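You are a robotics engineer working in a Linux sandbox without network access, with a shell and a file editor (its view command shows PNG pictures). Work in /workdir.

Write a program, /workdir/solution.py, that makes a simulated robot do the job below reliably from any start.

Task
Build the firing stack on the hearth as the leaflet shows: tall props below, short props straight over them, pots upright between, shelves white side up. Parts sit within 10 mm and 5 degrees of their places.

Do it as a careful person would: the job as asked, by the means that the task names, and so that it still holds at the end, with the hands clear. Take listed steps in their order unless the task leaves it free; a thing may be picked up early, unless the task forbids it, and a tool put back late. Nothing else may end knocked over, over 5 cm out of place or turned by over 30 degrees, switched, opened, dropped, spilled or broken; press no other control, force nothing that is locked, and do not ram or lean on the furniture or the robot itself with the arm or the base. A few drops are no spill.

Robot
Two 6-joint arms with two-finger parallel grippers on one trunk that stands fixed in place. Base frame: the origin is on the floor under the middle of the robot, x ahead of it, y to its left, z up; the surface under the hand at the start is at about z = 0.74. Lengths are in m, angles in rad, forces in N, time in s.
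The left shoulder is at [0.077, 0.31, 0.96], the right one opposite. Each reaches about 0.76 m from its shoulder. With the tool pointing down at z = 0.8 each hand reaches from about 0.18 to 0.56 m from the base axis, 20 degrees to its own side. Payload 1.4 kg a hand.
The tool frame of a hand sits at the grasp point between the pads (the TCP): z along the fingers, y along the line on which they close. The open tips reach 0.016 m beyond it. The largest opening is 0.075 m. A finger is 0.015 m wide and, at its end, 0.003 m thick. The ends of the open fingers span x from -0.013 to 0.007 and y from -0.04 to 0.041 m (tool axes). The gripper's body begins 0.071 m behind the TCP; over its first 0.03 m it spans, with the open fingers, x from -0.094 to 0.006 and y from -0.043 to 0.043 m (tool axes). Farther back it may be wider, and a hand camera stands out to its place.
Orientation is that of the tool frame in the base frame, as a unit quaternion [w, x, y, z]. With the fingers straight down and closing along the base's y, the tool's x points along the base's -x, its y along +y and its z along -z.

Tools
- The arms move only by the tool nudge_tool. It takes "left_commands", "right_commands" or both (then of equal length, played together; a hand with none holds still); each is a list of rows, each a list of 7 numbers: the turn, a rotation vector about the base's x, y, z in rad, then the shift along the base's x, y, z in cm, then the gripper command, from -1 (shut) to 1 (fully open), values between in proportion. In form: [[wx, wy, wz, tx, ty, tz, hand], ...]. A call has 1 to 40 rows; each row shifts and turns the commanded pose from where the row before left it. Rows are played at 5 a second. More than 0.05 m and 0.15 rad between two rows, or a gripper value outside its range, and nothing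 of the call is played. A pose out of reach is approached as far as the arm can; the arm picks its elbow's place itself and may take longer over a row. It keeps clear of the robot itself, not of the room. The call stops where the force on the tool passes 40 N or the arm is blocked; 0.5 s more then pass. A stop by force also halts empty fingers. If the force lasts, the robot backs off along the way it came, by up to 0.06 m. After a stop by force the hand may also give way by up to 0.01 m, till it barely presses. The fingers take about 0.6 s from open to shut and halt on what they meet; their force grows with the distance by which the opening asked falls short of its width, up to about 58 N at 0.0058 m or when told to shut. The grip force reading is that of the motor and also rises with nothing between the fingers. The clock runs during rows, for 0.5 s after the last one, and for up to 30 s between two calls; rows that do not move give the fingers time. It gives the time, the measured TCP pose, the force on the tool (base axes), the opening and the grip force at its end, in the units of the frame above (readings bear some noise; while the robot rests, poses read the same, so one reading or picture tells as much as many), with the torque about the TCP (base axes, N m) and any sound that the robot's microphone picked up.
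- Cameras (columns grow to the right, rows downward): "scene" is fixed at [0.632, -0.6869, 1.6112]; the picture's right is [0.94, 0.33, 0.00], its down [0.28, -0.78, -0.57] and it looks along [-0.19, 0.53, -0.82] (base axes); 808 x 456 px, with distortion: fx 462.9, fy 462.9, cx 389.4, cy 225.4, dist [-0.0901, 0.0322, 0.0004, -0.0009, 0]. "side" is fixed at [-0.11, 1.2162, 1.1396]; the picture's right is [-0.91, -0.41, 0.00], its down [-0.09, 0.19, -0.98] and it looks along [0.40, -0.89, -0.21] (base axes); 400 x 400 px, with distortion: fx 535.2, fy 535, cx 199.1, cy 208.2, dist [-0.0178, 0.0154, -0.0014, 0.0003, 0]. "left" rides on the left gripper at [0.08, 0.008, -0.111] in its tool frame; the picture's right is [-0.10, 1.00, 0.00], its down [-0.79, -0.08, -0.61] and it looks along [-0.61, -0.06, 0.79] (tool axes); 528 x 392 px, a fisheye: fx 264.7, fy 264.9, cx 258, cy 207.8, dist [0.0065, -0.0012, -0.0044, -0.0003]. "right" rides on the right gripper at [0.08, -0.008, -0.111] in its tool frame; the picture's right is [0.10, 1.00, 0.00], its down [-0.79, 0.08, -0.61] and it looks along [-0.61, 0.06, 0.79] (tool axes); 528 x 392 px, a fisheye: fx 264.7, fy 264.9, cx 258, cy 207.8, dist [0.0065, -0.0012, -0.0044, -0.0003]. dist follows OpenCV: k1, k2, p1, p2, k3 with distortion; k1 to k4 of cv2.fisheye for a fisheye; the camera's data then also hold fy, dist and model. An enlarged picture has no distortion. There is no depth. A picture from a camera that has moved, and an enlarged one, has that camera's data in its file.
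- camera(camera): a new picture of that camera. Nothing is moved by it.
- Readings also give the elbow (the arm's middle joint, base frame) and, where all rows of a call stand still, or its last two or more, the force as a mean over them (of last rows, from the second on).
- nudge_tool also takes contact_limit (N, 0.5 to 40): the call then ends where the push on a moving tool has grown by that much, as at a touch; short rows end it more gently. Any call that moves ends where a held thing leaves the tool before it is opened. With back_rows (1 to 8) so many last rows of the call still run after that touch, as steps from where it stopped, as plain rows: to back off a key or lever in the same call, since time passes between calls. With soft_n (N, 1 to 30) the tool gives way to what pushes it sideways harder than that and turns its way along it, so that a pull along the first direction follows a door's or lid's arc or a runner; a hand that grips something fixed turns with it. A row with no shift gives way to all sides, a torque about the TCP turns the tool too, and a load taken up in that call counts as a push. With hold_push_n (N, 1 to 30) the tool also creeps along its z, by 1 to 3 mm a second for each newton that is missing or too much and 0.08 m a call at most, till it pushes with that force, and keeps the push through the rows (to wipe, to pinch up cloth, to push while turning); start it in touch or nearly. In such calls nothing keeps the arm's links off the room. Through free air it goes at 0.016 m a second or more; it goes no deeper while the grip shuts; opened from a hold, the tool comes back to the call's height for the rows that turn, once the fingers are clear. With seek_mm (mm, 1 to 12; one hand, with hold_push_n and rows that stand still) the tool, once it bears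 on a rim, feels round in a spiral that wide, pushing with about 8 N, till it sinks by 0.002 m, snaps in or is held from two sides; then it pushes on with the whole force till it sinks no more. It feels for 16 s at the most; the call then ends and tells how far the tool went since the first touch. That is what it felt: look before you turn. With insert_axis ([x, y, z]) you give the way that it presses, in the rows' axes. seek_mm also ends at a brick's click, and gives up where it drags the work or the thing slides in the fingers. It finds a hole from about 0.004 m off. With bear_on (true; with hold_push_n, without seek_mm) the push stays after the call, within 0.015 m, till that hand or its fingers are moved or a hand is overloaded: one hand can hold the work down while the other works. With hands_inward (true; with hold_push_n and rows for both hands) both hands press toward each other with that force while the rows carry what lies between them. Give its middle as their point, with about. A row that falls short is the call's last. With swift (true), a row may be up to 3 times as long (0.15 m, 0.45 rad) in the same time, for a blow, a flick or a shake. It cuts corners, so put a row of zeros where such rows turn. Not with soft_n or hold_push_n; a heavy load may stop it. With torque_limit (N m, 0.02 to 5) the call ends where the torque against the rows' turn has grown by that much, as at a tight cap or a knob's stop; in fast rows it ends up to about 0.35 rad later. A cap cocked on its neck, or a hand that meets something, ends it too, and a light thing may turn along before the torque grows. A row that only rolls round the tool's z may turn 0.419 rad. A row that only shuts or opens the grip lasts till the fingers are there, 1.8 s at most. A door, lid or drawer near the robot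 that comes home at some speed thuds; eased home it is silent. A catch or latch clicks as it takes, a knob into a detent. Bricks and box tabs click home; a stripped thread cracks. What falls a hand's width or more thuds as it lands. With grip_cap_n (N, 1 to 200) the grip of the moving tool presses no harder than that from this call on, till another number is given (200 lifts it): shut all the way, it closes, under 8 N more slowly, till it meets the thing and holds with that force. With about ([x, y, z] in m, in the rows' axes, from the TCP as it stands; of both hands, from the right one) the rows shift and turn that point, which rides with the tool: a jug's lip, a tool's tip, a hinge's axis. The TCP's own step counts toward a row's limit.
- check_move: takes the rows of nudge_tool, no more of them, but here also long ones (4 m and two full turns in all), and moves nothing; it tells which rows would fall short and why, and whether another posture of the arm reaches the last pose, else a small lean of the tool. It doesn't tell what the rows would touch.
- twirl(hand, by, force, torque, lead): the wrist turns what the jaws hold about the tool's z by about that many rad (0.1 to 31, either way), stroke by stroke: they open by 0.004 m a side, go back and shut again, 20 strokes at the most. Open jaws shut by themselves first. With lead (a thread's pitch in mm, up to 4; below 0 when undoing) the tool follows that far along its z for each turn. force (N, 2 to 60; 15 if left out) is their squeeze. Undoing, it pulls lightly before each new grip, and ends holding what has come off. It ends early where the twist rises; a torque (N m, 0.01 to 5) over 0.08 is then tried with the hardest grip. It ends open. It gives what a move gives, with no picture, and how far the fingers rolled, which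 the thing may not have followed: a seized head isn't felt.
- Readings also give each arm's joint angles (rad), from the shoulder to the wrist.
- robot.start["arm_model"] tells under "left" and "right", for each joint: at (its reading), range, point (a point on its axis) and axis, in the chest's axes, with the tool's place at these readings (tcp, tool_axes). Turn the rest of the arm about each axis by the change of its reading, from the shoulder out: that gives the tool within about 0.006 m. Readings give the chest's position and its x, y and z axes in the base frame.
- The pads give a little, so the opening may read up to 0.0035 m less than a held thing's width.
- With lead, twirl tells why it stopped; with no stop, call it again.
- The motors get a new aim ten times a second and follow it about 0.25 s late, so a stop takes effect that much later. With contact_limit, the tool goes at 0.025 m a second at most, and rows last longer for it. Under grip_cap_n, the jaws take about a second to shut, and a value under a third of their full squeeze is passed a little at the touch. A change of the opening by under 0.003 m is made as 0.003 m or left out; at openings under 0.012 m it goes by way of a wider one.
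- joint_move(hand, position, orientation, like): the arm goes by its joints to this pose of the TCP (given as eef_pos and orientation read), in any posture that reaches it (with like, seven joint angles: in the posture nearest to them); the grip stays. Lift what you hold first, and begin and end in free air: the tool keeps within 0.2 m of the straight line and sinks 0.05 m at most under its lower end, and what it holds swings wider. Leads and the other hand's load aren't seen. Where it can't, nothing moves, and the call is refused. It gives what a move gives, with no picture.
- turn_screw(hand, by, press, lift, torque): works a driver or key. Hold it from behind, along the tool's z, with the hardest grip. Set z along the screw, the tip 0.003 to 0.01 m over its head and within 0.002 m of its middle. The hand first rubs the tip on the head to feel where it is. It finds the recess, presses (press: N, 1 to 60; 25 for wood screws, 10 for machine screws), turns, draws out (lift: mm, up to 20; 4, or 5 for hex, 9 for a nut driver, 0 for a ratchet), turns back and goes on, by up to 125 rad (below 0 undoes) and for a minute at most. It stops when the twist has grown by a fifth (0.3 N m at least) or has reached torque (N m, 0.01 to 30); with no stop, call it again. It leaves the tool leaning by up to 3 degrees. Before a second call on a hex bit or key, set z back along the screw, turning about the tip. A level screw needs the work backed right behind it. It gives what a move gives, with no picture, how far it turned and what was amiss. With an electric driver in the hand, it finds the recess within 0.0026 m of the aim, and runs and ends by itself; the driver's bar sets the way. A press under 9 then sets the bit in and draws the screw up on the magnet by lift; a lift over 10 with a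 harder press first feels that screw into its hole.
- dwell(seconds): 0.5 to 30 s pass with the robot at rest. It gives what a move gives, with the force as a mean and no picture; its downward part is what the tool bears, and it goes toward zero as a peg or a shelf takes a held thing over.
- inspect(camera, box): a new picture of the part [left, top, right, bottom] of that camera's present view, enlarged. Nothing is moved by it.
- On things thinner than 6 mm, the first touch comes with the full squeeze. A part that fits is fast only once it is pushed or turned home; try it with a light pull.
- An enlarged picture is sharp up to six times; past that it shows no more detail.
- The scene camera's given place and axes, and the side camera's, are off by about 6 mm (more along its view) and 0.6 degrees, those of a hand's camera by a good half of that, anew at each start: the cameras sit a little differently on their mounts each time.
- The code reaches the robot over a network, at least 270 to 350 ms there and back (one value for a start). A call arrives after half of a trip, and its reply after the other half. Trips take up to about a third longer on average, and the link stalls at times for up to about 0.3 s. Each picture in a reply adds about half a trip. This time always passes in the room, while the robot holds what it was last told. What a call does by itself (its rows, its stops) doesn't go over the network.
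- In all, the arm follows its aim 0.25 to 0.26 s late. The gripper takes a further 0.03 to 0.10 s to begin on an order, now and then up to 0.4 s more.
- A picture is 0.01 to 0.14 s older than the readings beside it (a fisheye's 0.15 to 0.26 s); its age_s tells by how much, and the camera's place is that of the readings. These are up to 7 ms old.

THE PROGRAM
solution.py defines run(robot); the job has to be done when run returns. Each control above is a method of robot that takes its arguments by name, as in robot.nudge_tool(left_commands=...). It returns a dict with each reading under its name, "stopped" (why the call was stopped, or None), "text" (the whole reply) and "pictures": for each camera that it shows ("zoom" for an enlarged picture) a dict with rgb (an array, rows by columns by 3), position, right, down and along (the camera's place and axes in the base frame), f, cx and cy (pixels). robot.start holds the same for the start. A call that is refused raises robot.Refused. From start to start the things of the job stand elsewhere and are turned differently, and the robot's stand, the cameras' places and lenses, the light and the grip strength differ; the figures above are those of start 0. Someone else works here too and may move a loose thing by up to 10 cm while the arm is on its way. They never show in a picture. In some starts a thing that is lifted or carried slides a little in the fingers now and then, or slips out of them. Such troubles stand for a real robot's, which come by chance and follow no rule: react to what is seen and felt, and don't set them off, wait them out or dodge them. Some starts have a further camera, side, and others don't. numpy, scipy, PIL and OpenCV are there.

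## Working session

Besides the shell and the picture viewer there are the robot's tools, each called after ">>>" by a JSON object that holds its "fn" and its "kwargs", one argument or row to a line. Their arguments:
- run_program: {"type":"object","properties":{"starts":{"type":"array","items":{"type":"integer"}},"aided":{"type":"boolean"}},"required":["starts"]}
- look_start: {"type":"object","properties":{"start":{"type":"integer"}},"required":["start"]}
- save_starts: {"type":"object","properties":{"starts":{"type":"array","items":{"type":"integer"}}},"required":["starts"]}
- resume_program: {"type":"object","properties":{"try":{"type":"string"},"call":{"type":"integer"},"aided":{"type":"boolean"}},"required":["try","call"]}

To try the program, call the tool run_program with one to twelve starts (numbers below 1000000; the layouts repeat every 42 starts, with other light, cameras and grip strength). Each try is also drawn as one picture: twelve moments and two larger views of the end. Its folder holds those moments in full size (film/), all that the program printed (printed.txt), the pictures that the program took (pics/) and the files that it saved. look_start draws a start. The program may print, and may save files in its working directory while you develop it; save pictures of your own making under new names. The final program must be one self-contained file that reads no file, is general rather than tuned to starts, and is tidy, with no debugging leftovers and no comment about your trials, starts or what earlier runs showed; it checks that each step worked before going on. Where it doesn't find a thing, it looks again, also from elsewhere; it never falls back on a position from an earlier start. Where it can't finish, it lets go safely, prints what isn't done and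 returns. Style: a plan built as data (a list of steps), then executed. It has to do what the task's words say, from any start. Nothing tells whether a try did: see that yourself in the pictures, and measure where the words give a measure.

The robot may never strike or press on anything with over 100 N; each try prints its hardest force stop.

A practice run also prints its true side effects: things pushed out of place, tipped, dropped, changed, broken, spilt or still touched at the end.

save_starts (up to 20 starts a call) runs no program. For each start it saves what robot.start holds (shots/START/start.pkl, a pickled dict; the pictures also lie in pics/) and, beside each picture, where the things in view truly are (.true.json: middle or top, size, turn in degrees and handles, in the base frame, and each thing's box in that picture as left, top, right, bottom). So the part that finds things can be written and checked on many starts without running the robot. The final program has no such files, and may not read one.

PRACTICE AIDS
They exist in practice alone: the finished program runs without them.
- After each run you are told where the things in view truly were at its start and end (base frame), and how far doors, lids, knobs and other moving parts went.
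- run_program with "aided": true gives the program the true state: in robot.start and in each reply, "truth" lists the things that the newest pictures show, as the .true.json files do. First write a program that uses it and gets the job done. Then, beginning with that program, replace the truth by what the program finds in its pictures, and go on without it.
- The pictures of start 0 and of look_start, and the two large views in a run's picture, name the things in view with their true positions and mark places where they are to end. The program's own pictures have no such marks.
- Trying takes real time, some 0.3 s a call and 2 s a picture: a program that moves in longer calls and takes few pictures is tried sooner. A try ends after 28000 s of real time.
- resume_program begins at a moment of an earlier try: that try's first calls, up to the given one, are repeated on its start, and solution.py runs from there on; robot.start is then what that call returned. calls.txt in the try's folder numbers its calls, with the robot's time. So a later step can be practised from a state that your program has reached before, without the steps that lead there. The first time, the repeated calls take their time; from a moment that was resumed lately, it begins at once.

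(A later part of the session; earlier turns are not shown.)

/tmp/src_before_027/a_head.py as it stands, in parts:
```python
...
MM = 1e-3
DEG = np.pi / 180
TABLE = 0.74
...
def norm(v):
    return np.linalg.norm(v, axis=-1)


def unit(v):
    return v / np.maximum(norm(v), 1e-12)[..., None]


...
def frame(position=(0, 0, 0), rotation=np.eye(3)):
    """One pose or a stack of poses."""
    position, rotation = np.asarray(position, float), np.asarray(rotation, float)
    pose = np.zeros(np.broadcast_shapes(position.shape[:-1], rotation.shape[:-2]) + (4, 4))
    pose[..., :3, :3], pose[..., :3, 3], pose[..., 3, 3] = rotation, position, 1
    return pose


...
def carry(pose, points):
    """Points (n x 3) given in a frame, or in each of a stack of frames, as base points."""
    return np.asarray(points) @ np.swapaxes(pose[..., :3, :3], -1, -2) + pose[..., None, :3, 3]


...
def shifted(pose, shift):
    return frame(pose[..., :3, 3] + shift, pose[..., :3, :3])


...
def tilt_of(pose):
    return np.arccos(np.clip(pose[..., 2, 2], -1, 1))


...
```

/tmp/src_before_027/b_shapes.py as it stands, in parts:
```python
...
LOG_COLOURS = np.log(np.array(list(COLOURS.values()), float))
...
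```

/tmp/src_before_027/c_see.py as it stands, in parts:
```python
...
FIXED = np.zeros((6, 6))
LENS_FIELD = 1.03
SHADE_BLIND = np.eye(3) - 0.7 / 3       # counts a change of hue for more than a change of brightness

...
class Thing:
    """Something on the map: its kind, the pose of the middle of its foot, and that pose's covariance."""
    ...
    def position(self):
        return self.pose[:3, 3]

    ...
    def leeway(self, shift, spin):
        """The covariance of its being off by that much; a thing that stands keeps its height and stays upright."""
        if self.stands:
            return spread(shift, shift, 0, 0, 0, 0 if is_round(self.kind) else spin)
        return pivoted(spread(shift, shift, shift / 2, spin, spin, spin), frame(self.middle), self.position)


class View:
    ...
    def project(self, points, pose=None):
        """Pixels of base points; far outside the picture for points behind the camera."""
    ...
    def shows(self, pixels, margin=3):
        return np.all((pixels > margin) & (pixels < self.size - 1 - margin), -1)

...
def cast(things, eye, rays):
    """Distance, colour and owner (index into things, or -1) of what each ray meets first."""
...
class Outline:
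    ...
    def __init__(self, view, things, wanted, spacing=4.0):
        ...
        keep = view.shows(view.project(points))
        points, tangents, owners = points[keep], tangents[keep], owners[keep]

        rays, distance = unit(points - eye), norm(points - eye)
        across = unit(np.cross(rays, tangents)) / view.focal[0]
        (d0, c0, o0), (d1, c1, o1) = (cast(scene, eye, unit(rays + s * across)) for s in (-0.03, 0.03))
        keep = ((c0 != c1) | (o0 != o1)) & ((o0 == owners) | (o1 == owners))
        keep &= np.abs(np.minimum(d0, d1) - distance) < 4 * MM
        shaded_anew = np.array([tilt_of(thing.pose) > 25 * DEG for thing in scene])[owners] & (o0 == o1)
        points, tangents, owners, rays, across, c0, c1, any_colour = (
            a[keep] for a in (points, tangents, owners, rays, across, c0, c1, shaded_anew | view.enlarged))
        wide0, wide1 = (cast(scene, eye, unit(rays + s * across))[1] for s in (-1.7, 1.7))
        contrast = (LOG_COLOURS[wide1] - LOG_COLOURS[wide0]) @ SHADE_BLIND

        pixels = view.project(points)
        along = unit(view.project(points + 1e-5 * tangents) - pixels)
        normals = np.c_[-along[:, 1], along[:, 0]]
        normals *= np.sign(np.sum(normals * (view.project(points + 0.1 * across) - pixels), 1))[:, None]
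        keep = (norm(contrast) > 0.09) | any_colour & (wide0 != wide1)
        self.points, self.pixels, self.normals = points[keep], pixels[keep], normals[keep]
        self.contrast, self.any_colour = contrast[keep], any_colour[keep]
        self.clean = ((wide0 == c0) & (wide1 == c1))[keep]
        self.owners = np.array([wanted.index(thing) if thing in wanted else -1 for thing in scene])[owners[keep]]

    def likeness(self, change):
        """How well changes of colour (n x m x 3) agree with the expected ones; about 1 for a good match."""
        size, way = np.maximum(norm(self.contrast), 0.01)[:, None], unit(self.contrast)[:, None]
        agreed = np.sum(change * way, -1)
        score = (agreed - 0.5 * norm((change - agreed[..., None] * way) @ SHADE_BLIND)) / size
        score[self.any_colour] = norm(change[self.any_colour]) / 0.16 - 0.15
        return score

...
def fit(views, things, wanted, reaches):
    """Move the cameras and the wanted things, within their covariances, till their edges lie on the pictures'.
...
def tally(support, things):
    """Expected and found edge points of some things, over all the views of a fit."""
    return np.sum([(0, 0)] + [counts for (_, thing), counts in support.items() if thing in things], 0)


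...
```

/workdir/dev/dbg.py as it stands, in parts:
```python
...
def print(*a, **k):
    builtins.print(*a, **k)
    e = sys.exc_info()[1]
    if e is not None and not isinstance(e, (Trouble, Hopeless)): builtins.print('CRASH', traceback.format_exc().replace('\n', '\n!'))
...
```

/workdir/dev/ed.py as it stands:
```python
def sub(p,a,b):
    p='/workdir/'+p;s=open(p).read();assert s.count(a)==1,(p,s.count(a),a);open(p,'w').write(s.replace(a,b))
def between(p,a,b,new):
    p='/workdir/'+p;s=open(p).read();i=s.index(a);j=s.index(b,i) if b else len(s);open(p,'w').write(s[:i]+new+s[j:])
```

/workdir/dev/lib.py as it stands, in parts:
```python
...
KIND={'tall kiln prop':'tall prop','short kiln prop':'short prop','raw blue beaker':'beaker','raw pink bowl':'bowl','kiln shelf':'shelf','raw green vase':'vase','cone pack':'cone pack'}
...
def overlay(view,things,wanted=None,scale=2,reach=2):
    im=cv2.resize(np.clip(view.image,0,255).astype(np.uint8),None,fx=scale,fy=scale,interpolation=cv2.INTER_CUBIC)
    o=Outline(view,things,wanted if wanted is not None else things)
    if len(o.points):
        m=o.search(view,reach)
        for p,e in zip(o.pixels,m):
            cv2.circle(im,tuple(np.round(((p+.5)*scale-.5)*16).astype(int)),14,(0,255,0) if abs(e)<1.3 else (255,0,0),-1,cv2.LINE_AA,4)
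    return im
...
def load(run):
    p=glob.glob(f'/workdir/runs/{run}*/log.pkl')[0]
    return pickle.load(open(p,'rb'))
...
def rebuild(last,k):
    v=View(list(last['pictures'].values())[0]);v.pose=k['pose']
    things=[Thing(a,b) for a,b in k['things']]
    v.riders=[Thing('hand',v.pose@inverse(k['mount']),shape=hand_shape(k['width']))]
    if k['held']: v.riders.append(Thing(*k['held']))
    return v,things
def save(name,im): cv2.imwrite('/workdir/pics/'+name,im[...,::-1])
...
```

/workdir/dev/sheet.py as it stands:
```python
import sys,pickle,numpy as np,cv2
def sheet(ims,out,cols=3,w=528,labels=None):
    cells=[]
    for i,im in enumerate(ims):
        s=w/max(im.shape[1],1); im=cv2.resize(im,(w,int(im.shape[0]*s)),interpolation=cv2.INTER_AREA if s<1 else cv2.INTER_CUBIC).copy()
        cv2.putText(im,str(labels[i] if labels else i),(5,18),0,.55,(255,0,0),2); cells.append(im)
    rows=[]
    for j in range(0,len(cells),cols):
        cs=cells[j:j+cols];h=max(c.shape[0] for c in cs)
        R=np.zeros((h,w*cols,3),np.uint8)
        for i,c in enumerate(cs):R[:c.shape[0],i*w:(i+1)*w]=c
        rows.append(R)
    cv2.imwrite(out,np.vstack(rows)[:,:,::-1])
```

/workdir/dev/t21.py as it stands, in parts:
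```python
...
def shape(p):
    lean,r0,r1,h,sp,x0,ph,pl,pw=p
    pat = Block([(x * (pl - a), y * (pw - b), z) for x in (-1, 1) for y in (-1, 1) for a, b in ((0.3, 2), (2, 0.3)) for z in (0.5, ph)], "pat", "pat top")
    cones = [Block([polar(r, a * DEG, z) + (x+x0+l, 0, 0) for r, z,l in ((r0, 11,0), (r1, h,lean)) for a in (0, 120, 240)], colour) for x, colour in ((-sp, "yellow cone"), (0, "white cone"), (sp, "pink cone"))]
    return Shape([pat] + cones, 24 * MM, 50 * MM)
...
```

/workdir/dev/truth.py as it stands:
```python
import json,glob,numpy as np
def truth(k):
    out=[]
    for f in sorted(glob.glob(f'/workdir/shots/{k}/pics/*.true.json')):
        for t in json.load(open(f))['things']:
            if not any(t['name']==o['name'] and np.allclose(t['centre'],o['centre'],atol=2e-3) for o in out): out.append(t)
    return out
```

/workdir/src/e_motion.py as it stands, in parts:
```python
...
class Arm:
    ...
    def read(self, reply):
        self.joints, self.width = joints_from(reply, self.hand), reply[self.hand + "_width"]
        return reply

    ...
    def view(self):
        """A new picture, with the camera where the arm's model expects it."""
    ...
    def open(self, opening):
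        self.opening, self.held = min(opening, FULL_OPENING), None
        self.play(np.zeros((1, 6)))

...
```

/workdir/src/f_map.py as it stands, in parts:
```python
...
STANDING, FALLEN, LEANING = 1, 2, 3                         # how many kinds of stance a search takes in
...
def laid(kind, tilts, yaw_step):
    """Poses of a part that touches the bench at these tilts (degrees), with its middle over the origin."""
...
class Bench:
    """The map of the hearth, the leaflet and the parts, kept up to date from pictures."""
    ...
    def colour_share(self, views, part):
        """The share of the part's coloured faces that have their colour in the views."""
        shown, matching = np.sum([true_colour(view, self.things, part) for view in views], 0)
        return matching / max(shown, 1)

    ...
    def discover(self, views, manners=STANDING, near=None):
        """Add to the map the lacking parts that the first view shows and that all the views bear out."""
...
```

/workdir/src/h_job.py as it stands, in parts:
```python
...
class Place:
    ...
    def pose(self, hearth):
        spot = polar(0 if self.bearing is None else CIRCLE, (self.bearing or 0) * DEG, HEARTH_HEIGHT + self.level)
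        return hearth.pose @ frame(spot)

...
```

```bash
cd /workdir; for k in 55 56 57 58; do echo == $k; awk '/FORCED DROP/{p=1} p' runs/027_start$k/log.txt | grep -v "^   #\|^   look\|FOUND cpu [0-9]*$" | cut -c1-200 | uniq -c | head -40; done
```

```text
== 55
      1 FORCED DROP row 7
      1 set a vase at 270 degrees, 140 mm over the hearth: the vase is not in the right hand
      1 SEARCH ['vase'] cpu 80
      1 SEARCH ['vase'] cpu 653
      1 SEARCH ['vase'] cpu 1157
      1 SEARCH ['vase'] cpu 1683
      1 FOUND cpu 1865 ('vase', [291.0, -198.0, 767.0], 'err[-5.3 10.1  6.9] tilt 107.9/96', '')
      1 TAKE vase right pitch -17/-30 tilt 108/96 cost 4.3 at [ 320.5 -198.7  776.4] cpu 1866
      1 FORGET vase [ 291.  -198.3  766.9] err[-5.3 10.1  6.9] tilt 107.9/96
      1 set a vase at 270 degrees, 140 mm over the hearth: a vase is not where it was
      1 SEARCH ['vase'] cpu 1866
      1 FOUND cpu 2134 ('vase', [295.0, -201.0, 762.0], 'err[-1.7  7.9  1.8] tilt 95.5/96', '')
      1 TAKE vase right pitch -31/-30 tilt 95/96 cost 4.4 at [ 325.  -205.7  764.8] cpu 2135
      1 FORGET vase [ 294.6 -200.5  761.8] err[-1.7  7.9  1.8] tilt 95.5/96
      1 set a vase at 270 degrees, 140 mm over the hearth: the vase is not seen where it should be
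      1 SEARCH ['vase'] cpu 2135
      1 FOUND cpu 2224 ('vase', [296.0, -201.0, 771.0], 'err[-0.3  7.7 11.1] tilt 96.0/96', '')
      1 TAKE vase right pitch -30/-30 tilt 96/96 cost 4.4 at [ 325.9 -208.2  774.3] cpu 2226
      1    confirm vase [70 38] rel [-119.2 -256.5   34.3] err[-0.3  7.7 11.1] tilt 96.0/96
      1    confirm vase [83 58] rel [-119.1 -259.8   31.9] err[-0.6  3.  10.6] tilt 92.4/96
      1 PUT [ 346.9 -273.5  764.8]
      1    load slid [ 1.1  0.3 -6.9 -0.4 -0.3  0.3] err[1.6 0.3 0.3] tilt 96.2/99
      1    load slid [-0.  -0.1  0.2 -0.3 -0.2 -0.1] err[1.9 0.9 1. ] tilt 96.9/100
      1 FORGET vase [ 325.4 -253.   761.5] err[7.  6.  1.5] tilt 96.0/96
      1 set a vase at 270 degrees, 140 mm over the hearth: a vase is not where it was
      1 SEARCH ['vase'] cpu 2228
      1 FOUND cpu 2366 ('vase', [314.0, -250.0, 769.0], 'err[-4.8  8.7  9.1] tilt 99.1/96', '')
      1 TAKE vase left pitch 54/-45 tilt 99/0 cost 1.1 at [ 334.  -273.   774.1] cpu 2367
      1 FORGET vase [ 313.7 -250.1  769.1] err[-4.8  8.7  9.1] tilt 99.1/96
      1 set a vase at 270 degrees, 140 mm over the hearth: the vase is not seen where it should be
      1 SEARCH ['vase'] cpu 2367
      1 FOUND cpu 2475 ('vase', [316.0, -248.0, 775.0], 'err[-2.8 10.3 14.6] tilt 98.1/96', '')
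      1 TAKE vase right pitch 53/-45 tilt 98/0 cost 1.4 at [ 335.2 -272.2  779. ] cpu 2476
      1    confirm vase [98 75] rel [-106.8 -323.    33.2] err[-0.1  7.6 10.1] tilt 95.9/96
      1    confirm vase [133  54] rel [-106.8 -323.    33.2] err[-0.1  7.6 10.1] tilt 95.9/96
      1 PUT [ 295.1 -311.7  740. ]
      1    load slid [-2.9 -6.  -4.8  0.4  1.  -0. ] err[3.6 1.8 4. ] tilt 0.5/2
      1    load slid [-0.1  0.1  0.1  0.   0.1 -0. ] err[5.5 3.8 3.8] tilt 0.2/1
      1    confirm vase [93 79] rel [-149.4 -362.2    0. ] err[6.2 3.6 0. ] tilt 0.0/0
      1 DONE vase off [ 0.6 -2.2  0.  -0.   0.   0. ]
== 56
      1 FORCED DROP row 8
      1 set a vase at 270 degrees, 140 mm over the hearth: the vase is not in the right hand
      1 SEARCH ['vase'] cpu 83
      1 SEARCH ['vase'] cpu 646
      1 SEARCH ['vase'] cpu 1138
      1 SEARCH ['vase'] cpu 1652
      1 set a vase at 270 degrees, 140 mm over the hearth: no further vase was found
      1 Not done:
      1   set a vase at 270 degrees, 140 mm over the hearth
      1   look over the finished stack
      1   take the hands clear
      1 END calls 817 pics 292 filled 15 cpu 2156
== 57
      1 FORCED DROP row 7
      1 set a vase at 270 degrees, 140 mm over the hearth: the vase is not in the right hand
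      1 SEARCH ['vase'] cpu 99
      1 FOUND cpu 115 ('vase', [394.0, -449.0, 771.0], 'err[2.5 2.4 0. ] tilt 0.0/0', '')
      1 TAKE vase right pitch 20/20 tilt 0/0 cost 0.4 at [ 394.1 -448.9  740. ] cpu 115
      1    confirm vase [104  82] rel [  -3.3 -509.5    0. ] err[2.1 2.5 0. ] tilt 0.0/0
      1    confirm vase [118  84] rel [  -3.5 -509.5    0. ] err[1.9 2.5 0. ] tilt 0.0/0
      1 PUT [396.2   6.7 920. ]
      1    load slid [ 0.3  0.7 -0.7  0.1 -0.1  0. ] err[-0.7  0.3  0.4] tilt 0.1/0
      1    load slid [ 0.  0. -0. -0.  0.  0.] err[-0.5 -0.4  1.3] tilt 0.2/0
      1    confirm vase [125 104] rel [ -2.2 -54.6 180. ] err[0.6 0.4 0. ] tilt 0.0/0
      1 DONE vase off [-1.4 -0.6  0.  -0.   0.  -0. ]
      1 The firing stack is built.
      1 END calls 584 pics 162 filled 16 cpu 119
== 58
      1 FORCED DROP row 5
      1 set a vase at 270 degrees, 140 mm over the hearth: the vase is not in the right hand
      1 SEARCH ['vase'] cpu 111
      1 FOUND cpu 125 ('vase', [486.0, -581.0, 771.0], 'err[1.2 1.7 0. ] tilt 0.0/0', '')
      1 TAKE vase right pitch 28/28 tilt 0/0 cost 0.5 at [ 485.8 -581.2  740. ] cpu 126
      1    confirm vase [114  81] rel [ -49.9 -522.8    0. ] err[0.7 2.2 0. ] tilt 0.0/0
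      1    confirm vase [124  83] rel [ -50.1 -522.6    0. ] err[0.5 2.4 0. ] tilt 0.0/0
      1 PUT [ 535.2 -111.9  920. ]
      1    load slid [ 1.1  0.5  0.8 -0.1 -0.3  0. ] err[-0.6  0.2  0.8] tilt 0.1/0
      1    load slid [-0.1 -0.  -0.  -0.1 -0.   0. ] err[-1.1  0.6  1.1] tilt 0.3/0
      1    confirm vase [131  94] rel [  1. -53. 180.] err[ 0.1 -0.   0. ] tilt 0.0/0
      1 DONE vase off [ 1.1  1.   0.  -0.   0.   0. ]
      1 The firing stack is built.
      1 END calls 603 pics 170 filled 16 cpu 129
```

```bash
cd /workdir/dev && ls; ls -la ../runs/027_start5[56]/log.pkl; cat > t63.py <<'E'
from lib import *
out={}
for run in ('027_start55','027_start56'):
    s,L=load(run)
    groups=[];cam=None;views=[];on=False
    for n,k,r in L:
        if n=='camera': cam=r
        if n=='view': views.append((cam,k))
        if n=='discover':
            g=views[-k['n']:]
            if not groups or groups[-1][-1][1] is not g[-1][1]: groups.append(g)
    keep=[]
    for g in groups:
        tv=[o for c,k in g for o in c.get('truth',[]) if 'vase' in o['name'] and o['tilt']>50]
        if tv: keep.append([({'pictures':c['pictures'],'truth':c['truth']},k) for c,k in g])
    print(run,len(groups),len(keep),keep[0][0][0]['truth'][0].keys())
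    print([o for c,k in keep[0] for o in c['truth'] if 'vase' in o['name']][0])
    out[run]=keep
    del s,L
pickle.dump(out,open('/tmp/lying.pkl','wb'))
E
python3 t63.py
```

```text
P.pkl
a.pkl
armdata.pkl
b.pkl
base.py
build.sh
dbg.py
e1.py
e2.py
e3.py
e4.py
ed.py
hearths.npy
k0.py
keys.py
lags.pkl
leaflets.pkl
lib.py
loads.py
ov.py
ovz.py
scenecams.pkl
shapefit.py
sheet.py
slips.py
sum.py
t1.py
t10.py
t11.py
t12.py
t13.py
t14.py
t15.py
t16.py
t17.out
t17.py
t2.py
t20.py
t21.py
t22.py
t23.py
t24.py
t25.py
t26.py
t27.py
t3.py
t30.py
t31.py
t32.py
t33.py
t34.py
t35.py
t35a.out
t36.py
t37.py
t38.py
t39.py
t39a.out
t39b.out
t4.py
t40.py
t41.py
t42.py
t42b.out
t43.py
t5.py
t50.py
t51.py
t52.py
t6.py
t60.py
t61.py
t62.py
t7.py
t8.py
t9.py
truth.py
-rw-r--r-- 1 agent agent 232579333 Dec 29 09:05 ../runs/027_start55/log.pkl
-rw-r--r-- 1 agent agent 193873355 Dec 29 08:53 ../runs/027_start56/log.pkl
027_start55 59 59 dict_keys(['name', 'centre', 'size', 'yaw', 'tilt', 'foot_top_z'])
{'name': 'raw green vase', 'centre': [0.295, -0.209, 0.76], 'size': [0.046, 0.044, 0.062], 'yaw': 99.0, 'tilt': 96, 'foot_top_z': [0.729, 0.792]}
027_start56 49 49 dict_keys(['name', 'centre', 'size', 'yaw', 'tilt', 'foot_top_z'])
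{'name': 'raw green vase', 'centre': [0.481, -0.355, 0.76], 'size': [0.046, 0.044, 0.062], 'yaw': -130.0, 'tilt': 96, 'foot_top_z': [0.735, 0.785]}
```

```bash
cd /workdir/dev && cat > t64.py <<'E'
from lib import *
D=pickle.load(open('/tmp/lying.pkl','rb'))
print(Thing('vase',laid('vase',[96],20)[0]).middle)
def hearth_shift(things):
    H=[t for t in things if t.kind=='hearth'][0]
    G=np.array([round(H.position[0]/.05+.2)*.05-.01,round(H.position[1]/.05)*.05,TABLE])
    return H.pose@frame(-G)
def best_true(g):
    tv=[o for c,k in g for o in c['truth'] if 'vase' in o['name']][0]
    V=[rebuild(c,k) for c,k in g];views=[v for v,_ in V];things=V[-1][1]
    m=carry(hearth_shift(things),[tv['centre']])[0]
    res=[]
    for p in laid('vase',[96],20):
        t=Thing('vase',shifted(p,m*[1,1,0]));t.cov=t.leeway(3*MM,0.1)
        s,_=fit(views,things+[t],[t],[5,3,2]);res.append((tally(s,[t]),t))
    c,t=max(res,key=lambda r:r[0][1])
    return views,things,t,c,m
if __name__=='__main__':
    ims=[]
    for run in D:
        n=0
        for g in D[run]:
            tv=[o for c,k in g for o in c['truth'] if 'vase' in o['name']][0]
            if tv['tilt']<50: continue
            d=[norm(k['pose'][:3,3]-tv['centre']) for c,k in g]
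            if max(d)>0.34: continue
            views,things,t,c,m=best_true(g)
            b=Bench();b.things=things
            print(run,np.round(d,2),c,round(c[1]/max(c[0],1),2),'col',round(b.colour_share(views,t),2),((t.middle-m)*1e3).round(1),round(tilt_of(t.pose)/DEG))
            if n<1:
                for v in views:
                    im=overlay(v,things+[t],[t],scale=4);raw=cv2.resize(np.clip(v.image,0,255).astype(np.uint8),None,fx=4,fy=4,interpolation=cv2.INTER_CUBIC)
                    cc=(v.project([t.middle])[0]*4).astype(int);cc=np.clip(cc,150,np.array(im.shape[1::-1])-150)
                    ims.append(np.vstack([x[cc[1]-150:cc[1]+150,cc[0]-150:cc[0]+150] for x in (raw,im)]))
            n+=1
            if n>=6: break
    save('ov.png',cv2.resize(np.hstack(ims),None,fx=.8,fy=.8))
E
python3 t64.py
```

```text
[0.     0.     0.7615]
027_start55 [0.26 0.27 0.32] [65 23] 0.35 col 0.9 [4.1 1.8 1.3] 96
027_start55 [0.25 0.26 0.3 ] [177  75] 0.42 col 0.99 [ 0.9 -2.   0. ] 92
027_start55 [0.28 0.23 0.24] [78 40] 0.51 col 0.99 [0.9 2.6 2.1] 100
027_start55 [0.25 0.26 0.29] [198  78] 0.39 col 0.99 [-0.2 -1.1 -0.7] 87
027_start55 [0.32 0.27 0.33] [31 17] 0.55 col 1.0 [-0.2 -3.6  0.6] 92
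027_start55 [0.33 0.24 0.24] [96 48] 0.5 col 0.99 [0.2 1.  5.2] 93
027_start56 [0.26 0.25 0.27] [191  63] 0.33 col 0.99 [ 1.2  0.9 -1.6] 98
027_start56 [0.3  0.3  0.27] [209  81] 0.39 col 0.97 [-1.9  0.1 -0.2] 94
027_start56 [0.26 0.22 0.22] [67 22] 0.33 col 0.88 [-0.8  3.8  0.7] 95
027_start56 [0.23 0.22 0.29] [39 21] 0.54 col 1.0 [ 0.3 -4.9  0.3] 96
027_start56 [0.26 0.23 0.25] [0 0] 0.0 col 0.0 [0.  0.  1.5] 96
027_start56 [0.24 0.29 0.33] [127  33] 0.26 col 0.81 [-2.1  0.8  1.4] 96
```

View /workdir/pics/ov.png

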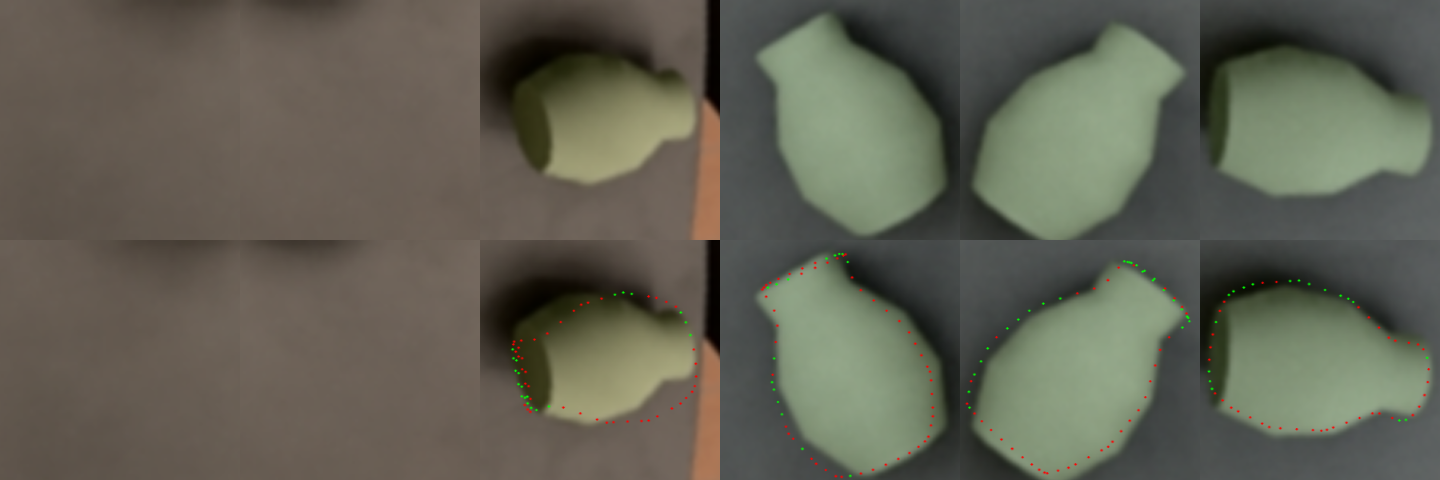

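```bash
cd /workdir/dev && for f in t39 t42 t43; do echo "## $f"; cat $f.py; done; tail -30 t42b.out | cut -c1-200; ls -la /tmp/*.pkl
```

```text
## t39
# parts that tip over near where they stood, at the moment of their turn
from t17 import *
def case(k,i,rng):
    J=setup(k);B=J.bench
    for pl in STACK[:i]:
        p=min(J.loose(pl.kind),key=lambda p:rng.random());p.pose=pl.pose(B.hearth)
    pl=STACK[i];part=min(J.loose(pl.kind),key=lambda p:rng.random());o=part.position*[1,1,0]
    for _ in range(200):
        P=laid(part.kind,[POTS.get(part.kind,90)],10);P=P[rng.integers(len(P))]
        part.pose=shifted(P,o+P[:3,2]*[1,1,0]*(part.shape.height/2+.01)*rng.random()+np.r_[rng.normal(0,.015,2),0])
        c=part.corners
        if all(np.min(norm(c[:,:2]-t.position[:2]))>t.shape.radius for t in B.parts+[B.hearth] if t is not part) and (carry(inverse(B.of_kind('leaflet')[0].pose),c)[:,0].max()<0): break
    return J,part,pl
if __name__=='__main__':
  for n in range(int(sys.argv[1]),int(sys.argv[2])):
    rng=np.random.default_rng(n);k=n%40;i=rng.choice([i for i,p in enumerate(STACK) if p.kind!='shelf'])
    J,part,pl=case(k,i,rng);out=[];t0=time.time();m0=part.middle;ax=part.pose[:3,2]
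    sh=shoulder_of(HANDS[int(m0[1]<0)]);d=m0-sh;rel=wrap(np.arctan2(ax[1],ax[0])-np.arctan2(d[1],d[0]))/DEG
    ok=False;steps=0
    try:
        for steps in range(1,7):
            do(J,J.choose(pl),out,'')
            if part.stands: ok=True;break
    except (Trouble,Hopeless) as e: out.append(str(e))
    print('OK ' if ok else 'BAD',n,part.kind,steps,'rel hearth',((m0-J.bench.hearth.position)[:2]*1e3).round(),'dist %.2f axis %.0f'%(norm(d[:2]),rel),'NOROUTE'*('NOROUTE' in ''.join(out)),flush=True)
## t42
from t17 import *
def cover(SV):
  bad=[];cnt=[]
  for k in range(40):
    J=setup(k);B=J.bench;parts=B.parts;B.things=[B.hearth]+B.of_kind('leaflet');S=start(k);views=[]
    def travel(arm,goal,opening=0): arm.joints=arm.joints_for(goal)
    J.travel=travel
    for arm in J.arms:
        arm.robot.next=S
        for x,y,h in SV:
            s=side_of(arm.hand);v=J.view_of(arm,B.hearth.position+(x,s*y,0),s*h)
            if v: views.append(v)
        arm.joints=resting(arm.hand)
    for p in parts:
        n=0
        for v in views:
            eye=v.pose[:3,3];m=p.middle
            if v.shows(v.project([m]),25)[0] and norm(m-eye)<.48 and (cast(B.things+parts+v.riders,eye,unit(m[None]-eye))[2][0]==len(B.things)+parts.index(p) or p.kind=='shelf'): n+=1
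        cnt.append(n)
        if n<2: bad.append((k,p.kind,n,((p.position-B.hearth.position)[:2]*1e3).round().astype(int).tolist(),len(views)))
  print(np.bincount(cnt));print(*bad[:14],sep='\n')
cover(SURVEY if len(sys.argv)<2 else eval(sys.argv[1]))
## t43
from lib import *
# flipped-shelf share on white and on ochre shelves
for run in ('019_start22','019_start21','019_start23','018_start53','019_start24'):
    S,L=load(run);res={0:[],1:[]}
    for last,k in looks(L)[::3]:
        v,things=rebuild(last,k)
        for t in things:
            if t.kind=='shelf' and t.position[2]<.8 and v.shows(v.project([t.middle]),10)[0]:
                tr=min([o for o in last['truth'] if o['name']=='kiln shelf'],key=lambda o:norm(o['centre']-t.middle))
                n,m=true_colour(v,[o for o in things if o is not t],Thing('shelf',end_for_end(t)))
                if n>10: res[int(tr['tilt']>90)].append(m/n)
    print(run,[np.percentile(r,(0,50,100)).round(2) for r in res.values() if r])
[  0  11  76 235 135  84  39  23  30   7]
(11, 'beaker', 1, [-144, -343], 14)
(21, 'bowl', 1, [255, -319], 14)
(22, 'beaker', 1, [-161, -331], 14)
(24, 'beaker', 1, [-155, -381], 14)
(24, 'bowl', 1, [-179, 389], 14)
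(26, 'cone pack', 1, [-59, 434], 14)
(29, 'beaker', 1, [-176, -405], 14)
(32, 'beaker', 1, [-71, -458], 14)
(33, 'bowl', 1, [267, -231], 14)
(37, 'beaker', 1, [-149, -340], 14)
(37, 'cone pack', 1, [212, 378], 14)
-rw-r--r-- 1 agent agent  93513229 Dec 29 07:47 /tmp/close.pkl
-rw-r--r-- 1 agent agent 202353784 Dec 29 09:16 /tmp/lying.pkl
```

```bash
cd /workdir/dev && rm /tmp/lying.pkl; cat > t65.py <<'E'
from lib import *
import gc
cases=[]
for f in sorted(glob.glob('/workdir/runs/0[12]*/log.pkl')):
    d=os.path.dirname(f)
    if not os.path.exists(d+'/log.txt') or 'SEARCH' not in open(d+'/log.txt').read(): continue
    s,L=pickle.load(open(f,'rb'))
    groups=[];cam=None;views=[]
    for n,k,r in L:
        if n=='camera': cam=r
        if n=='view': views.append((cam,k))
        if n=='discover':
            g=views[-k['n']:]
            if not groups or groups[-1][-1][1] is not g[-1][1]: groups.append(g)
    cnt={}
    for g in groups:
        fallen={}
        for c,k in g:
            for o in c.get('truth') or []:
                if o['name'] in KIND and o['tilt']>20: fallen.setdefault((o['name'],tuple(np.round(o['centre'],2))),[]).append(o)
        for key,os_ in fallen.items():
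            o=os_[0];ok=0
            for c,k in g:
                v,_=rebuild(c,k);ok+=bool(v.shows(v.project([o['centre']]),30)[0] and norm(v.pose[:3,3]-o['centre'])<.36)
            known=any(kind==KIND[o['name']] and norm(Thing(kind,p).middle-o['centre'])<.025 for kind,p in g[-1][1]['things'])
            if ok>=2 and not known and o['centre'][2]>0.7 and cnt.get(key,0)<(4 if 'vase' in key[0] else 2):
                cnt[key]=cnt.get(key,0)+1
                cases.append((os.path.basename(d),o,[({'pictures':c['pictures']},k) for c,k in g]))
    print(os.path.basename(d),len(groups),cnt,flush=True)
    del s,L,groups,views;gc.collect()
pickle.dump(cases,open('/tmp/fallen.pkl','wb'));print(len(cases))
E
python3 t65.py 2>&1 | cut -c1-220
```

```text
017_start15 3 {('raw blue beaker', (np.float64(0.38), np.float64(-0.1), np.float64(0.78))): 1, ('raw blue beaker', (np.float64(0.24), np.float64(-0.17), np.float64(0.76))): 1}
017_start16 3 {('short kiln prop', (np.float64(0.39), np.float64(0.07), np.float64(0.75))): 1, ('tall kiln prop', (np.float64(0.44), np.float64(0.16), np.float64(0.75))): 1, ('raw blue beaker', (np.float64(0.57), np.floa
017_start17 18 {('short kiln prop', (np.float64(0.38), np.float64(-0.27), np.float64(0.75))): 2}
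017_start18 4 {('tall kiln prop', (np.float64(0.36), np.float64(0.19), np.float64(0.75))): 1, ('tall kiln prop', (np.float64(0.29), np.float64(0.38), np.float64(0.75))): 1}
019_start19 50 {}
019_start20 17 {('raw blue beaker', (np.float64(0.76), np.float64(-0.23), np.float64(0.76))): 2}
019_start21 1 {('tall kiln prop', (np.float64(0.47), np.float64(0.3), np.float64(0.75))): 1}
019_start22 3 {('raw blue beaker', (np.float64(0.63), np.float64(-0.08), np.float64(0.76))): 1, ('raw blue beaker', (np.float64(0.7), np.float64(-0.19), np.float64(0.76))): 1}
019_start23 5 {('short kiln prop', (np.float64(0.23), np.float64(-0.23), np.float64(0.75))): 1, ('short kiln prop', (np.float64(0.39), np.float64(0.37), np.float64(0.75))): 1}
019_start24 13 {}
020_start20 4 {('raw blue beaker', (np.float64(0.41), np.float64(-0.2), np.float64(0.76))): 1, ('raw blue beaker', (np.float64(0.68), np.float64(-0.17), np.float64(0.76))): 2}
020_start25 3 {('raw blue beaker', (np.float64(0.3), np.float64(-0.22), np.float64(0.76))): 2}
020_start26 2 {('raw blue beaker', (np.float64(0.5), np.float64(-0.21), np.float64(0.76))): 2}
020_start28 5 {('raw blue beaker', (np.float64(0.27), np.float64(-0.28), np.float64(0.76))): 2}
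023_start30 4 {}
023_start32 49 {}
024_start34 1 {}
024_start38 1 {}
025_start42 1 {}
025_start43 1 {}
025_start45 2 {}
025_start46 1 {}
025_start49 2 {}
025_start51 1 {}
025_start52 11 {}
025_start54 1 {}
026_start52 7 {}
026_start62 14 {('raw blue beaker', (np.float64(0.4), np.float64(-0.28), np.float64(0.76))): 1}
026_start63 1 {}
027_start55 59 {('raw green vase', (np.float64(0.3), np.float64(-0.21), np.float64(0.76))): 4, ('raw green vase', (np.float64(0.32), np.float64(-0.26), np.float64(0.76))): 4}
027_start56 49 {('raw green vase', (np.float64(0.48), np.float64(-0.36), np.float64(0.76))): 4}
027_start57 2 {}
027_start58 3 {}
38
```

```bash
cd /workdir/dev && cat > t66.py <<'E'
from lib import *
C=pickle.load(open('/tmp/fallen.pkl','rb'))
def hearth_shift(things):
    H=[t for t in things if t.kind=='hearth'][0]
    G=np.array([round(H.position[0]/.05+.2)*.05-.01,round(H.position[1]/.05)*.05,TABLE])
    return H.pose@frame(-G)
def test(i):
    run,o,g=C[i];kind=KIND[o['name']]
    V=[rebuild(c,k) for c,k in g];views=[v for v,_ in V];things=V[-1][1]
    b=Bench();b.things=things;b.hearth=[t for t in things if t.kind=='hearth'][0]
    m=carry(hearth_shift(things),[o['centre']])[0]
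    b.lacking=lambda:[kind] if not added else []
    added=[];t0=time.process_time()
    for n,first in enumerate(views):
        added+=b.discover([first]+[v for v in views if v is not first],LEANING,m+(0.03,0.02,0))[:1]
        if added: break
    s=f'{i} {run} {kind} {o["tilt"]} '
    if added:
        t=added[0];c=tally(fit(views,b.things,[Thing(t.kind,t.pose)][:0]+[t],[2])[0],[t])
        s+=f'view{n} err {norm(t.middle-m)*1e3:.1f} tilt {tilt_of(t.pose)/DEG:.0f} {c} {c[1]/max(c[0],1):.2f} col {b.colour_share(views,t):.2f}'
    else: s+='NOT FOUND'
    print(s,f'cpu {time.process_time()-t0:.0f}',flush=True)
    return views,things,added
if __name__=='__main__':
    for i in range(int(sys.argv[1]),len(C),int(sys.argv[2])): test(i)
E
export OMP_NUM_THREADS=1 OPENBLAS_NUM_THREADS=1; (timeout 560 python3 t66.py 0 2 > /tmp/a0.out & timeout 560 python3 t66.py 1 2 > /tmp/a1.out; wait); sort -n /tmp/a0.out /tmp/a1.out | tee /tmp/base.out
```

```text
0 017_start15 beaker 87 view0 err 1.1 tilt 87 [154 111] 0.72 col 0.92 cpu 14
1 017_start15 beaker 87 view1 err 1.4 tilt 88 [286 218] 0.76 col 1.00 cpu 26
2 017_start16 short prop 90 view0 err 1.8 tilt 89 [137 120] 0.88 col 1.00 cpu 11
3 017_start16 tall prop 90 view0 err 0.8 tilt 89 [229 189] 0.83 col 1.00 cpu 11
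4 017_start16 beaker 87 view0 err 3.8 tilt 88 [234 156] 0.67 col 1.00 cpu 14
5 017_start17 short prop 90 view0 err 0.8 tilt 91 [178 152] 0.85 col 1.00 cpu 12
6 017_start17 short prop 90 view0 err 1.6 tilt 93 [168 155] 0.92 col 1.00 cpu 12
7 017_start18 tall prop 90 view0 err 1.5 tilt 87 [188 163] 0.87 col 1.00 cpu 11
8 017_start18 tall prop 90 view0 err 1.3 tilt 90 [228 210] 0.92 col 1.00 cpu 11
9 019_start20 beaker 87 view0 err 3.2 tilt 87 [159  98] 0.62 col 1.00 cpu 9
10 019_start20 beaker 87 view1 err 3.4 tilt 91 [159  98] 0.62 col 1.00 cpu 18
11 019_start21 tall prop 90 view0 err 0.7 tilt 89 [224 197] 0.88 col 1.00 cpu 10
12 019_start22 beaker 87 view0 err 0.7 tilt 87 [160 102] 0.64 col 1.00 cpu 12
13 019_start22 beaker 87 view0 err 1.2 tilt 84 [147 101] 0.69 col 1.00 cpu 10
14 019_start23 short prop 90 view0 err 1.3 tilt 88 [189 168] 0.89 col 1.00 cpu 11
15 019_start23 short prop 90 view0 err 1.9 tilt 90 [192 165] 0.86 col 1.00 cpu 12
16 020_start20 beaker 88 view0 err 1.1 tilt 90 [173 119] 0.69 col 1.00 cpu 12
17 020_start20 beaker 87 NOT FOUND cpu 32
18 020_start20 beaker 87 view0 err 0.8 tilt 87 [271 188] 0.69 col 1.00 cpu 11
19 020_start25 beaker 88 view0 err 0.9 tilt 89 [313 197] 0.63 col 1.00 cpu 11
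20 020_start25 beaker 88 view0 err 1.4 tilt 89 [315 184] 0.58 col 1.00 cpu 12
21 020_start26 beaker 86 view0 err 1.0 tilt 86 [228 138] 0.61 col 1.00 cpu 12
22 020_start26 beaker 86 view0 err 1.2 tilt 88 [264 185] 0.70 col 1.00 cpu 12
23 020_start28 beaker 87 NOT FOUND cpu 34
24 020_start28 beaker 87 view2 err 2.2 tilt 93 [239 154] 0.64 col 1.00 cpu 36
25 026_start62 beaker 87 view0 err 2.0 tilt 89 [231 156] 0.68 col 1.00 cpu 11
26 027_start55 vase 96 NOT FOUND cpu 39
27 027_start55 vase 96 NOT FOUND cpu 38
28 027_start55 vase 96 NOT FOUND cpu 40
29 027_start55 vase 96 NOT FOUND cpu 39
30 027_start55 vase 96 NOT FOUND cpu 42
31 027_start55 vase 96 NOT FOUND cpu 40
32 027_start55 vase 96 NOT FOUND cpu 28
33 027_start55 vase 96 NOT FOUND cpu 41
34 027_start56 vase 96 NOT FOUND cpu 41
35 027_start56 vase 96 NOT FOUND cpu 47
36 027_start56 vase 96 NOT FOUND cpu 40
37 027_start56 vase 96 NOT FOUND cpu 34
```

```bash
cd /workdir && python3 - <<'E'
import sys; sys.path.insert(0,'dev')
from ed import sub
sub('src/c_see.py','''        shaded_anew = np.array([tilt_of(thing.pose) > 25 * DEG for thing in scene])[owners] & (o0 == o1)
        points, tangents, owners, rays, across, c0, c1, any_colour = (
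            a[keep] for a in (points, tangents, owners, rays, across, c0, c1, shaded_anew | view.enlarged))
        wide0, wide1 = (cast(scene, eye, unit(rays + s * across))[1] for s in (-1.7, 1.7))
        contrast = (LOG_COLOURS[wide1] - LOG_COLOURS[wide0]) @ SHADE_BLIND
''','''        tipped = np.array([tilt_of(thing.pose) > 25 * DEG and thing.kind != "hand" for thing in scene] + [False])
        any_colour = tipped[owners] & (o0 == o1) | view.enlarged | tipped[owners] & (VAR[0] == 5)
        points, tangents, owners, rays, across, c0, c1, any_colour, lit = (
            a[keep] for a in (points, tangents, owners, rays, across, c0, c1, any_colour, 1.0 * tipped[o1] - tipped[o0]))
        wide0, wide1 = (cast(scene, eye, unit(rays + s * across))[1] for s in (-1.7, 1.7))
        contrast = (LOG_COLOURS[wide1] - LOG_COLOURS[wide0] + VAR[1] * lit[:, None]) @ SHADE_BLIND
''')
sub('src/c_see.py','''        self.contrast, self.any_colour = contrast[keep], any_colour[keep]
''','''        self.contrast, self.any_colour, self.lit = contrast[keep], any_colour[keep], lit[keep]
''')
sub('src/c_see.py','''        size, way = np.maximum(norm(self.contrast), 0.01)[:, None], unit(self.contrast)[:, None]
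        agreed = np.sum(change * way, -1)
        score = (agreed - 0.5 * norm((change - agreed[..., None] * way) @ SHADE_BLIND)) / size
''','''        scores = []
        for b in VAR[2] if self.lit.any() else (0,):
            contrast = self.contrast + 0.3 * b * self.lit[:, None]
            size, way = np.maximum(norm(contrast), 0.01)[:, None], unit(contrast)[:, None]
            agreed = np.sum(change * way, -1)
            scores.append((agreed - 0.5 * norm((change - agreed[..., None] * way) @ SHADE_BLIND)) / size)
        score = np.max(scores, 0)
''')
sub('src/c_see.py','LENS_FIELD = 1.03','LENS_FIELD = 1.03\nVAR = [0, 0.0, (0,)]')
E
cd dev; cat > t67.py <<'E'
from t66 import *
VS=[[0,0,(0,)],[0,.25,(0,)],[0,.5,(0,)],[0,.75,(0,)],[0,0,(0,.6)],[0,0,(-.3,.6)],[5,0,(0,)]]
for i,(run,o,g) in enumerate(C):
    if i%2!=int(sys.argv[1]): continue
    kind=KIND[o['name']]
    V=[rebuild(c,k) for c,k in g];views=[v for v,_ in V];things=V[-1][1]
    m=carry(hearth_shift(things),[o['centre']])[0]
    VAR[:]=[5,0,(0,)];res=[]
    for p in laid(kind,[o['tilt']],20):
        t=Thing(kind,shifted(p,m*[1,1,0]));t.cov=t.leeway(3*MM,0.1)
        s,_=fit(views,things+[t],[t],[7,5,3,2]);res.append((tally(s,[t]),t))
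    c,t=max(res,key=lambda r:r[0]@(-2,3));p=t.pose;out=[]
    for var in VS:
        VAR[:]=var;t.pose=p;t.cov=t.leeway(2*MM,0.05);e,f=tally(fit(views,things+[t],[t],[3,2])[0],[t]);out.append(f'{f/max(e,1):.2f}')
    print(i,run,kind,e,f'err {norm(Thing(kind,p).middle-m)*1e3:.1f}',*out,flush=True)
E
export OMP_NUM_THREADS=1 OPENBLAS_NUM_THREADS=1; (timeout 560 python3 t67.py 0 > /tmp/a0.out & timeout 560 python3 t67.py 1 > /tmp/a1.out; wait); sort -n /tmp/a0.out /tmp/a1.out
```

```text
0 017_start15 beaker 142 err 22.8 0.34 0.35 0.35 0.33 0.37 0.36 0.49
1 017_start15 beaker 287 err 1.3 0.75 0.84 0.82 0.80 0.84 0.88 0.85
2 017_start16 short prop 137 err 1.7 0.90 0.86 0.83 0.77 0.92 0.92 0.92
3 017_start16 tall prop 228 err 1.4 0.83 0.88 0.87 0.89 0.86 0.90 0.96
4 017_start16 beaker 226 err 2.8 0.66 0.86 0.86 0.86 0.90 0.88 0.85
5 017_start17 short prop 176 err 0.4 0.88 0.90 0.84 0.80 0.91 0.91 0.93
6 017_start17 short prop 165 err 0.4 0.93 0.93 0.93 0.93 0.93 0.94 0.95
7 017_start18 tall prop 165 err 1.5 0.85 0.87 0.87 0.84 0.93 0.94 0.94
8 017_start18 tall prop 229 err 1.3 0.93 0.93 0.89 0.88 0.93 0.93 0.93
9 019_start20 beaker 157 err 1.0 0.65 0.75 0.78 0.76 0.76 0.80 0.79
10 019_start20 beaker 159 err 2.7 0.59 0.92 0.88 0.89 0.93 0.90 0.86
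11 019_start21 tall prop 223 err 1.0 0.88 0.84 0.83 0.80 0.89 0.91 0.91
12 019_start22 beaker 161 err 0.8 0.63 0.94 0.94 0.84 1.00 0.99 0.98
13 019_start22 beaker 152 err 1.2 0.66 0.95 0.88 0.82 0.99 0.96 0.95
14 019_start23 short prop 187 err 1.5 0.82 0.87 0.91 0.90 0.90 0.93 0.95
15 019_start23 short prop 191 err 1.9 0.84 0.81 0.74 0.72 0.83 0.84 0.84
16 020_start20 beaker 178 err 1.0 0.69 0.99 0.93 0.89 0.99 0.99 0.98
17 020_start20 beaker 194 err 2.3 0.48 0.54 0.52 0.50 0.55 0.62 0.66
18 020_start20 beaker 269 err 1.1 0.69 0.85 0.85 0.84 0.86 0.86 0.87
19 020_start25 beaker 315 err 0.9 0.63 0.83 0.85 0.83 0.86 0.87 0.84
20 020_start25 beaker 313 err 1.0 0.58 0.86 0.85 0.84 0.88 0.87 0.86
21 020_start26 beaker 219 err 0.8 0.57 0.84 0.89 0.87 0.89 0.87 0.87
22 020_start26 beaker 258 err 1.0 0.63 0.85 0.86 0.84 0.83 0.83 0.81
23 020_start28 beaker 177 err 1.4 0.48 1.00 0.99 0.99 1.00 1.00 1.00
24 020_start28 beaker 238 err 1.5 0.61 0.90 0.91 0.91 0.93 0.93 0.92
25 026_start62 beaker 242 err 1.9 0.72 0.89 0.88 0.79 0.96 0.93 0.82
26 027_start55 vase 169 err 1.1 0.42 0.89 0.87 0.84 0.96 0.93 0.93
27 027_start55 vase 179 err 1.6 0.46 0.65 0.71 0.72 0.81 0.78 0.81
28 027_start55 vase 186 err 4.7 0.25 0.43 0.45 0.44 0.45 0.45 0.49
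29 027_start55 vase 190 err 0.9 0.45 0.78 0.84 0.85 0.89 0.89 0.88
30 027_start55 vase 205 err 1.5 0.44 0.85 0.84 0.84 0.87 0.87 0.86
31 027_start55 vase 208 err 1.1 0.42 0.83 0.87 0.82 0.84 0.84 0.87
32 027_start55 vase 96 err 0.8 0.48 0.85 0.83 0.78 0.96 0.96 0.98
33 027_start55 vase 217 err 2.3 0.50 0.84 0.85 0.83 0.89 0.85 0.83
34 027_start56 vase 190 err 3.8 0.31 0.72 0.80 0.81 0.84 0.83 0.84
35 027_start56 vase 211 err 3.6 0.38 0.73 0.81 0.82 0.81 0.80 0.82
36 027_start56 vase 132 err 2.9 0.30 0.57 0.69 0.70 0.75 0.73 0.79
37 027_start56 vase 96 err 3.2 0.36 0.94 0.92 0.89 0.97 0.98 0.97
```

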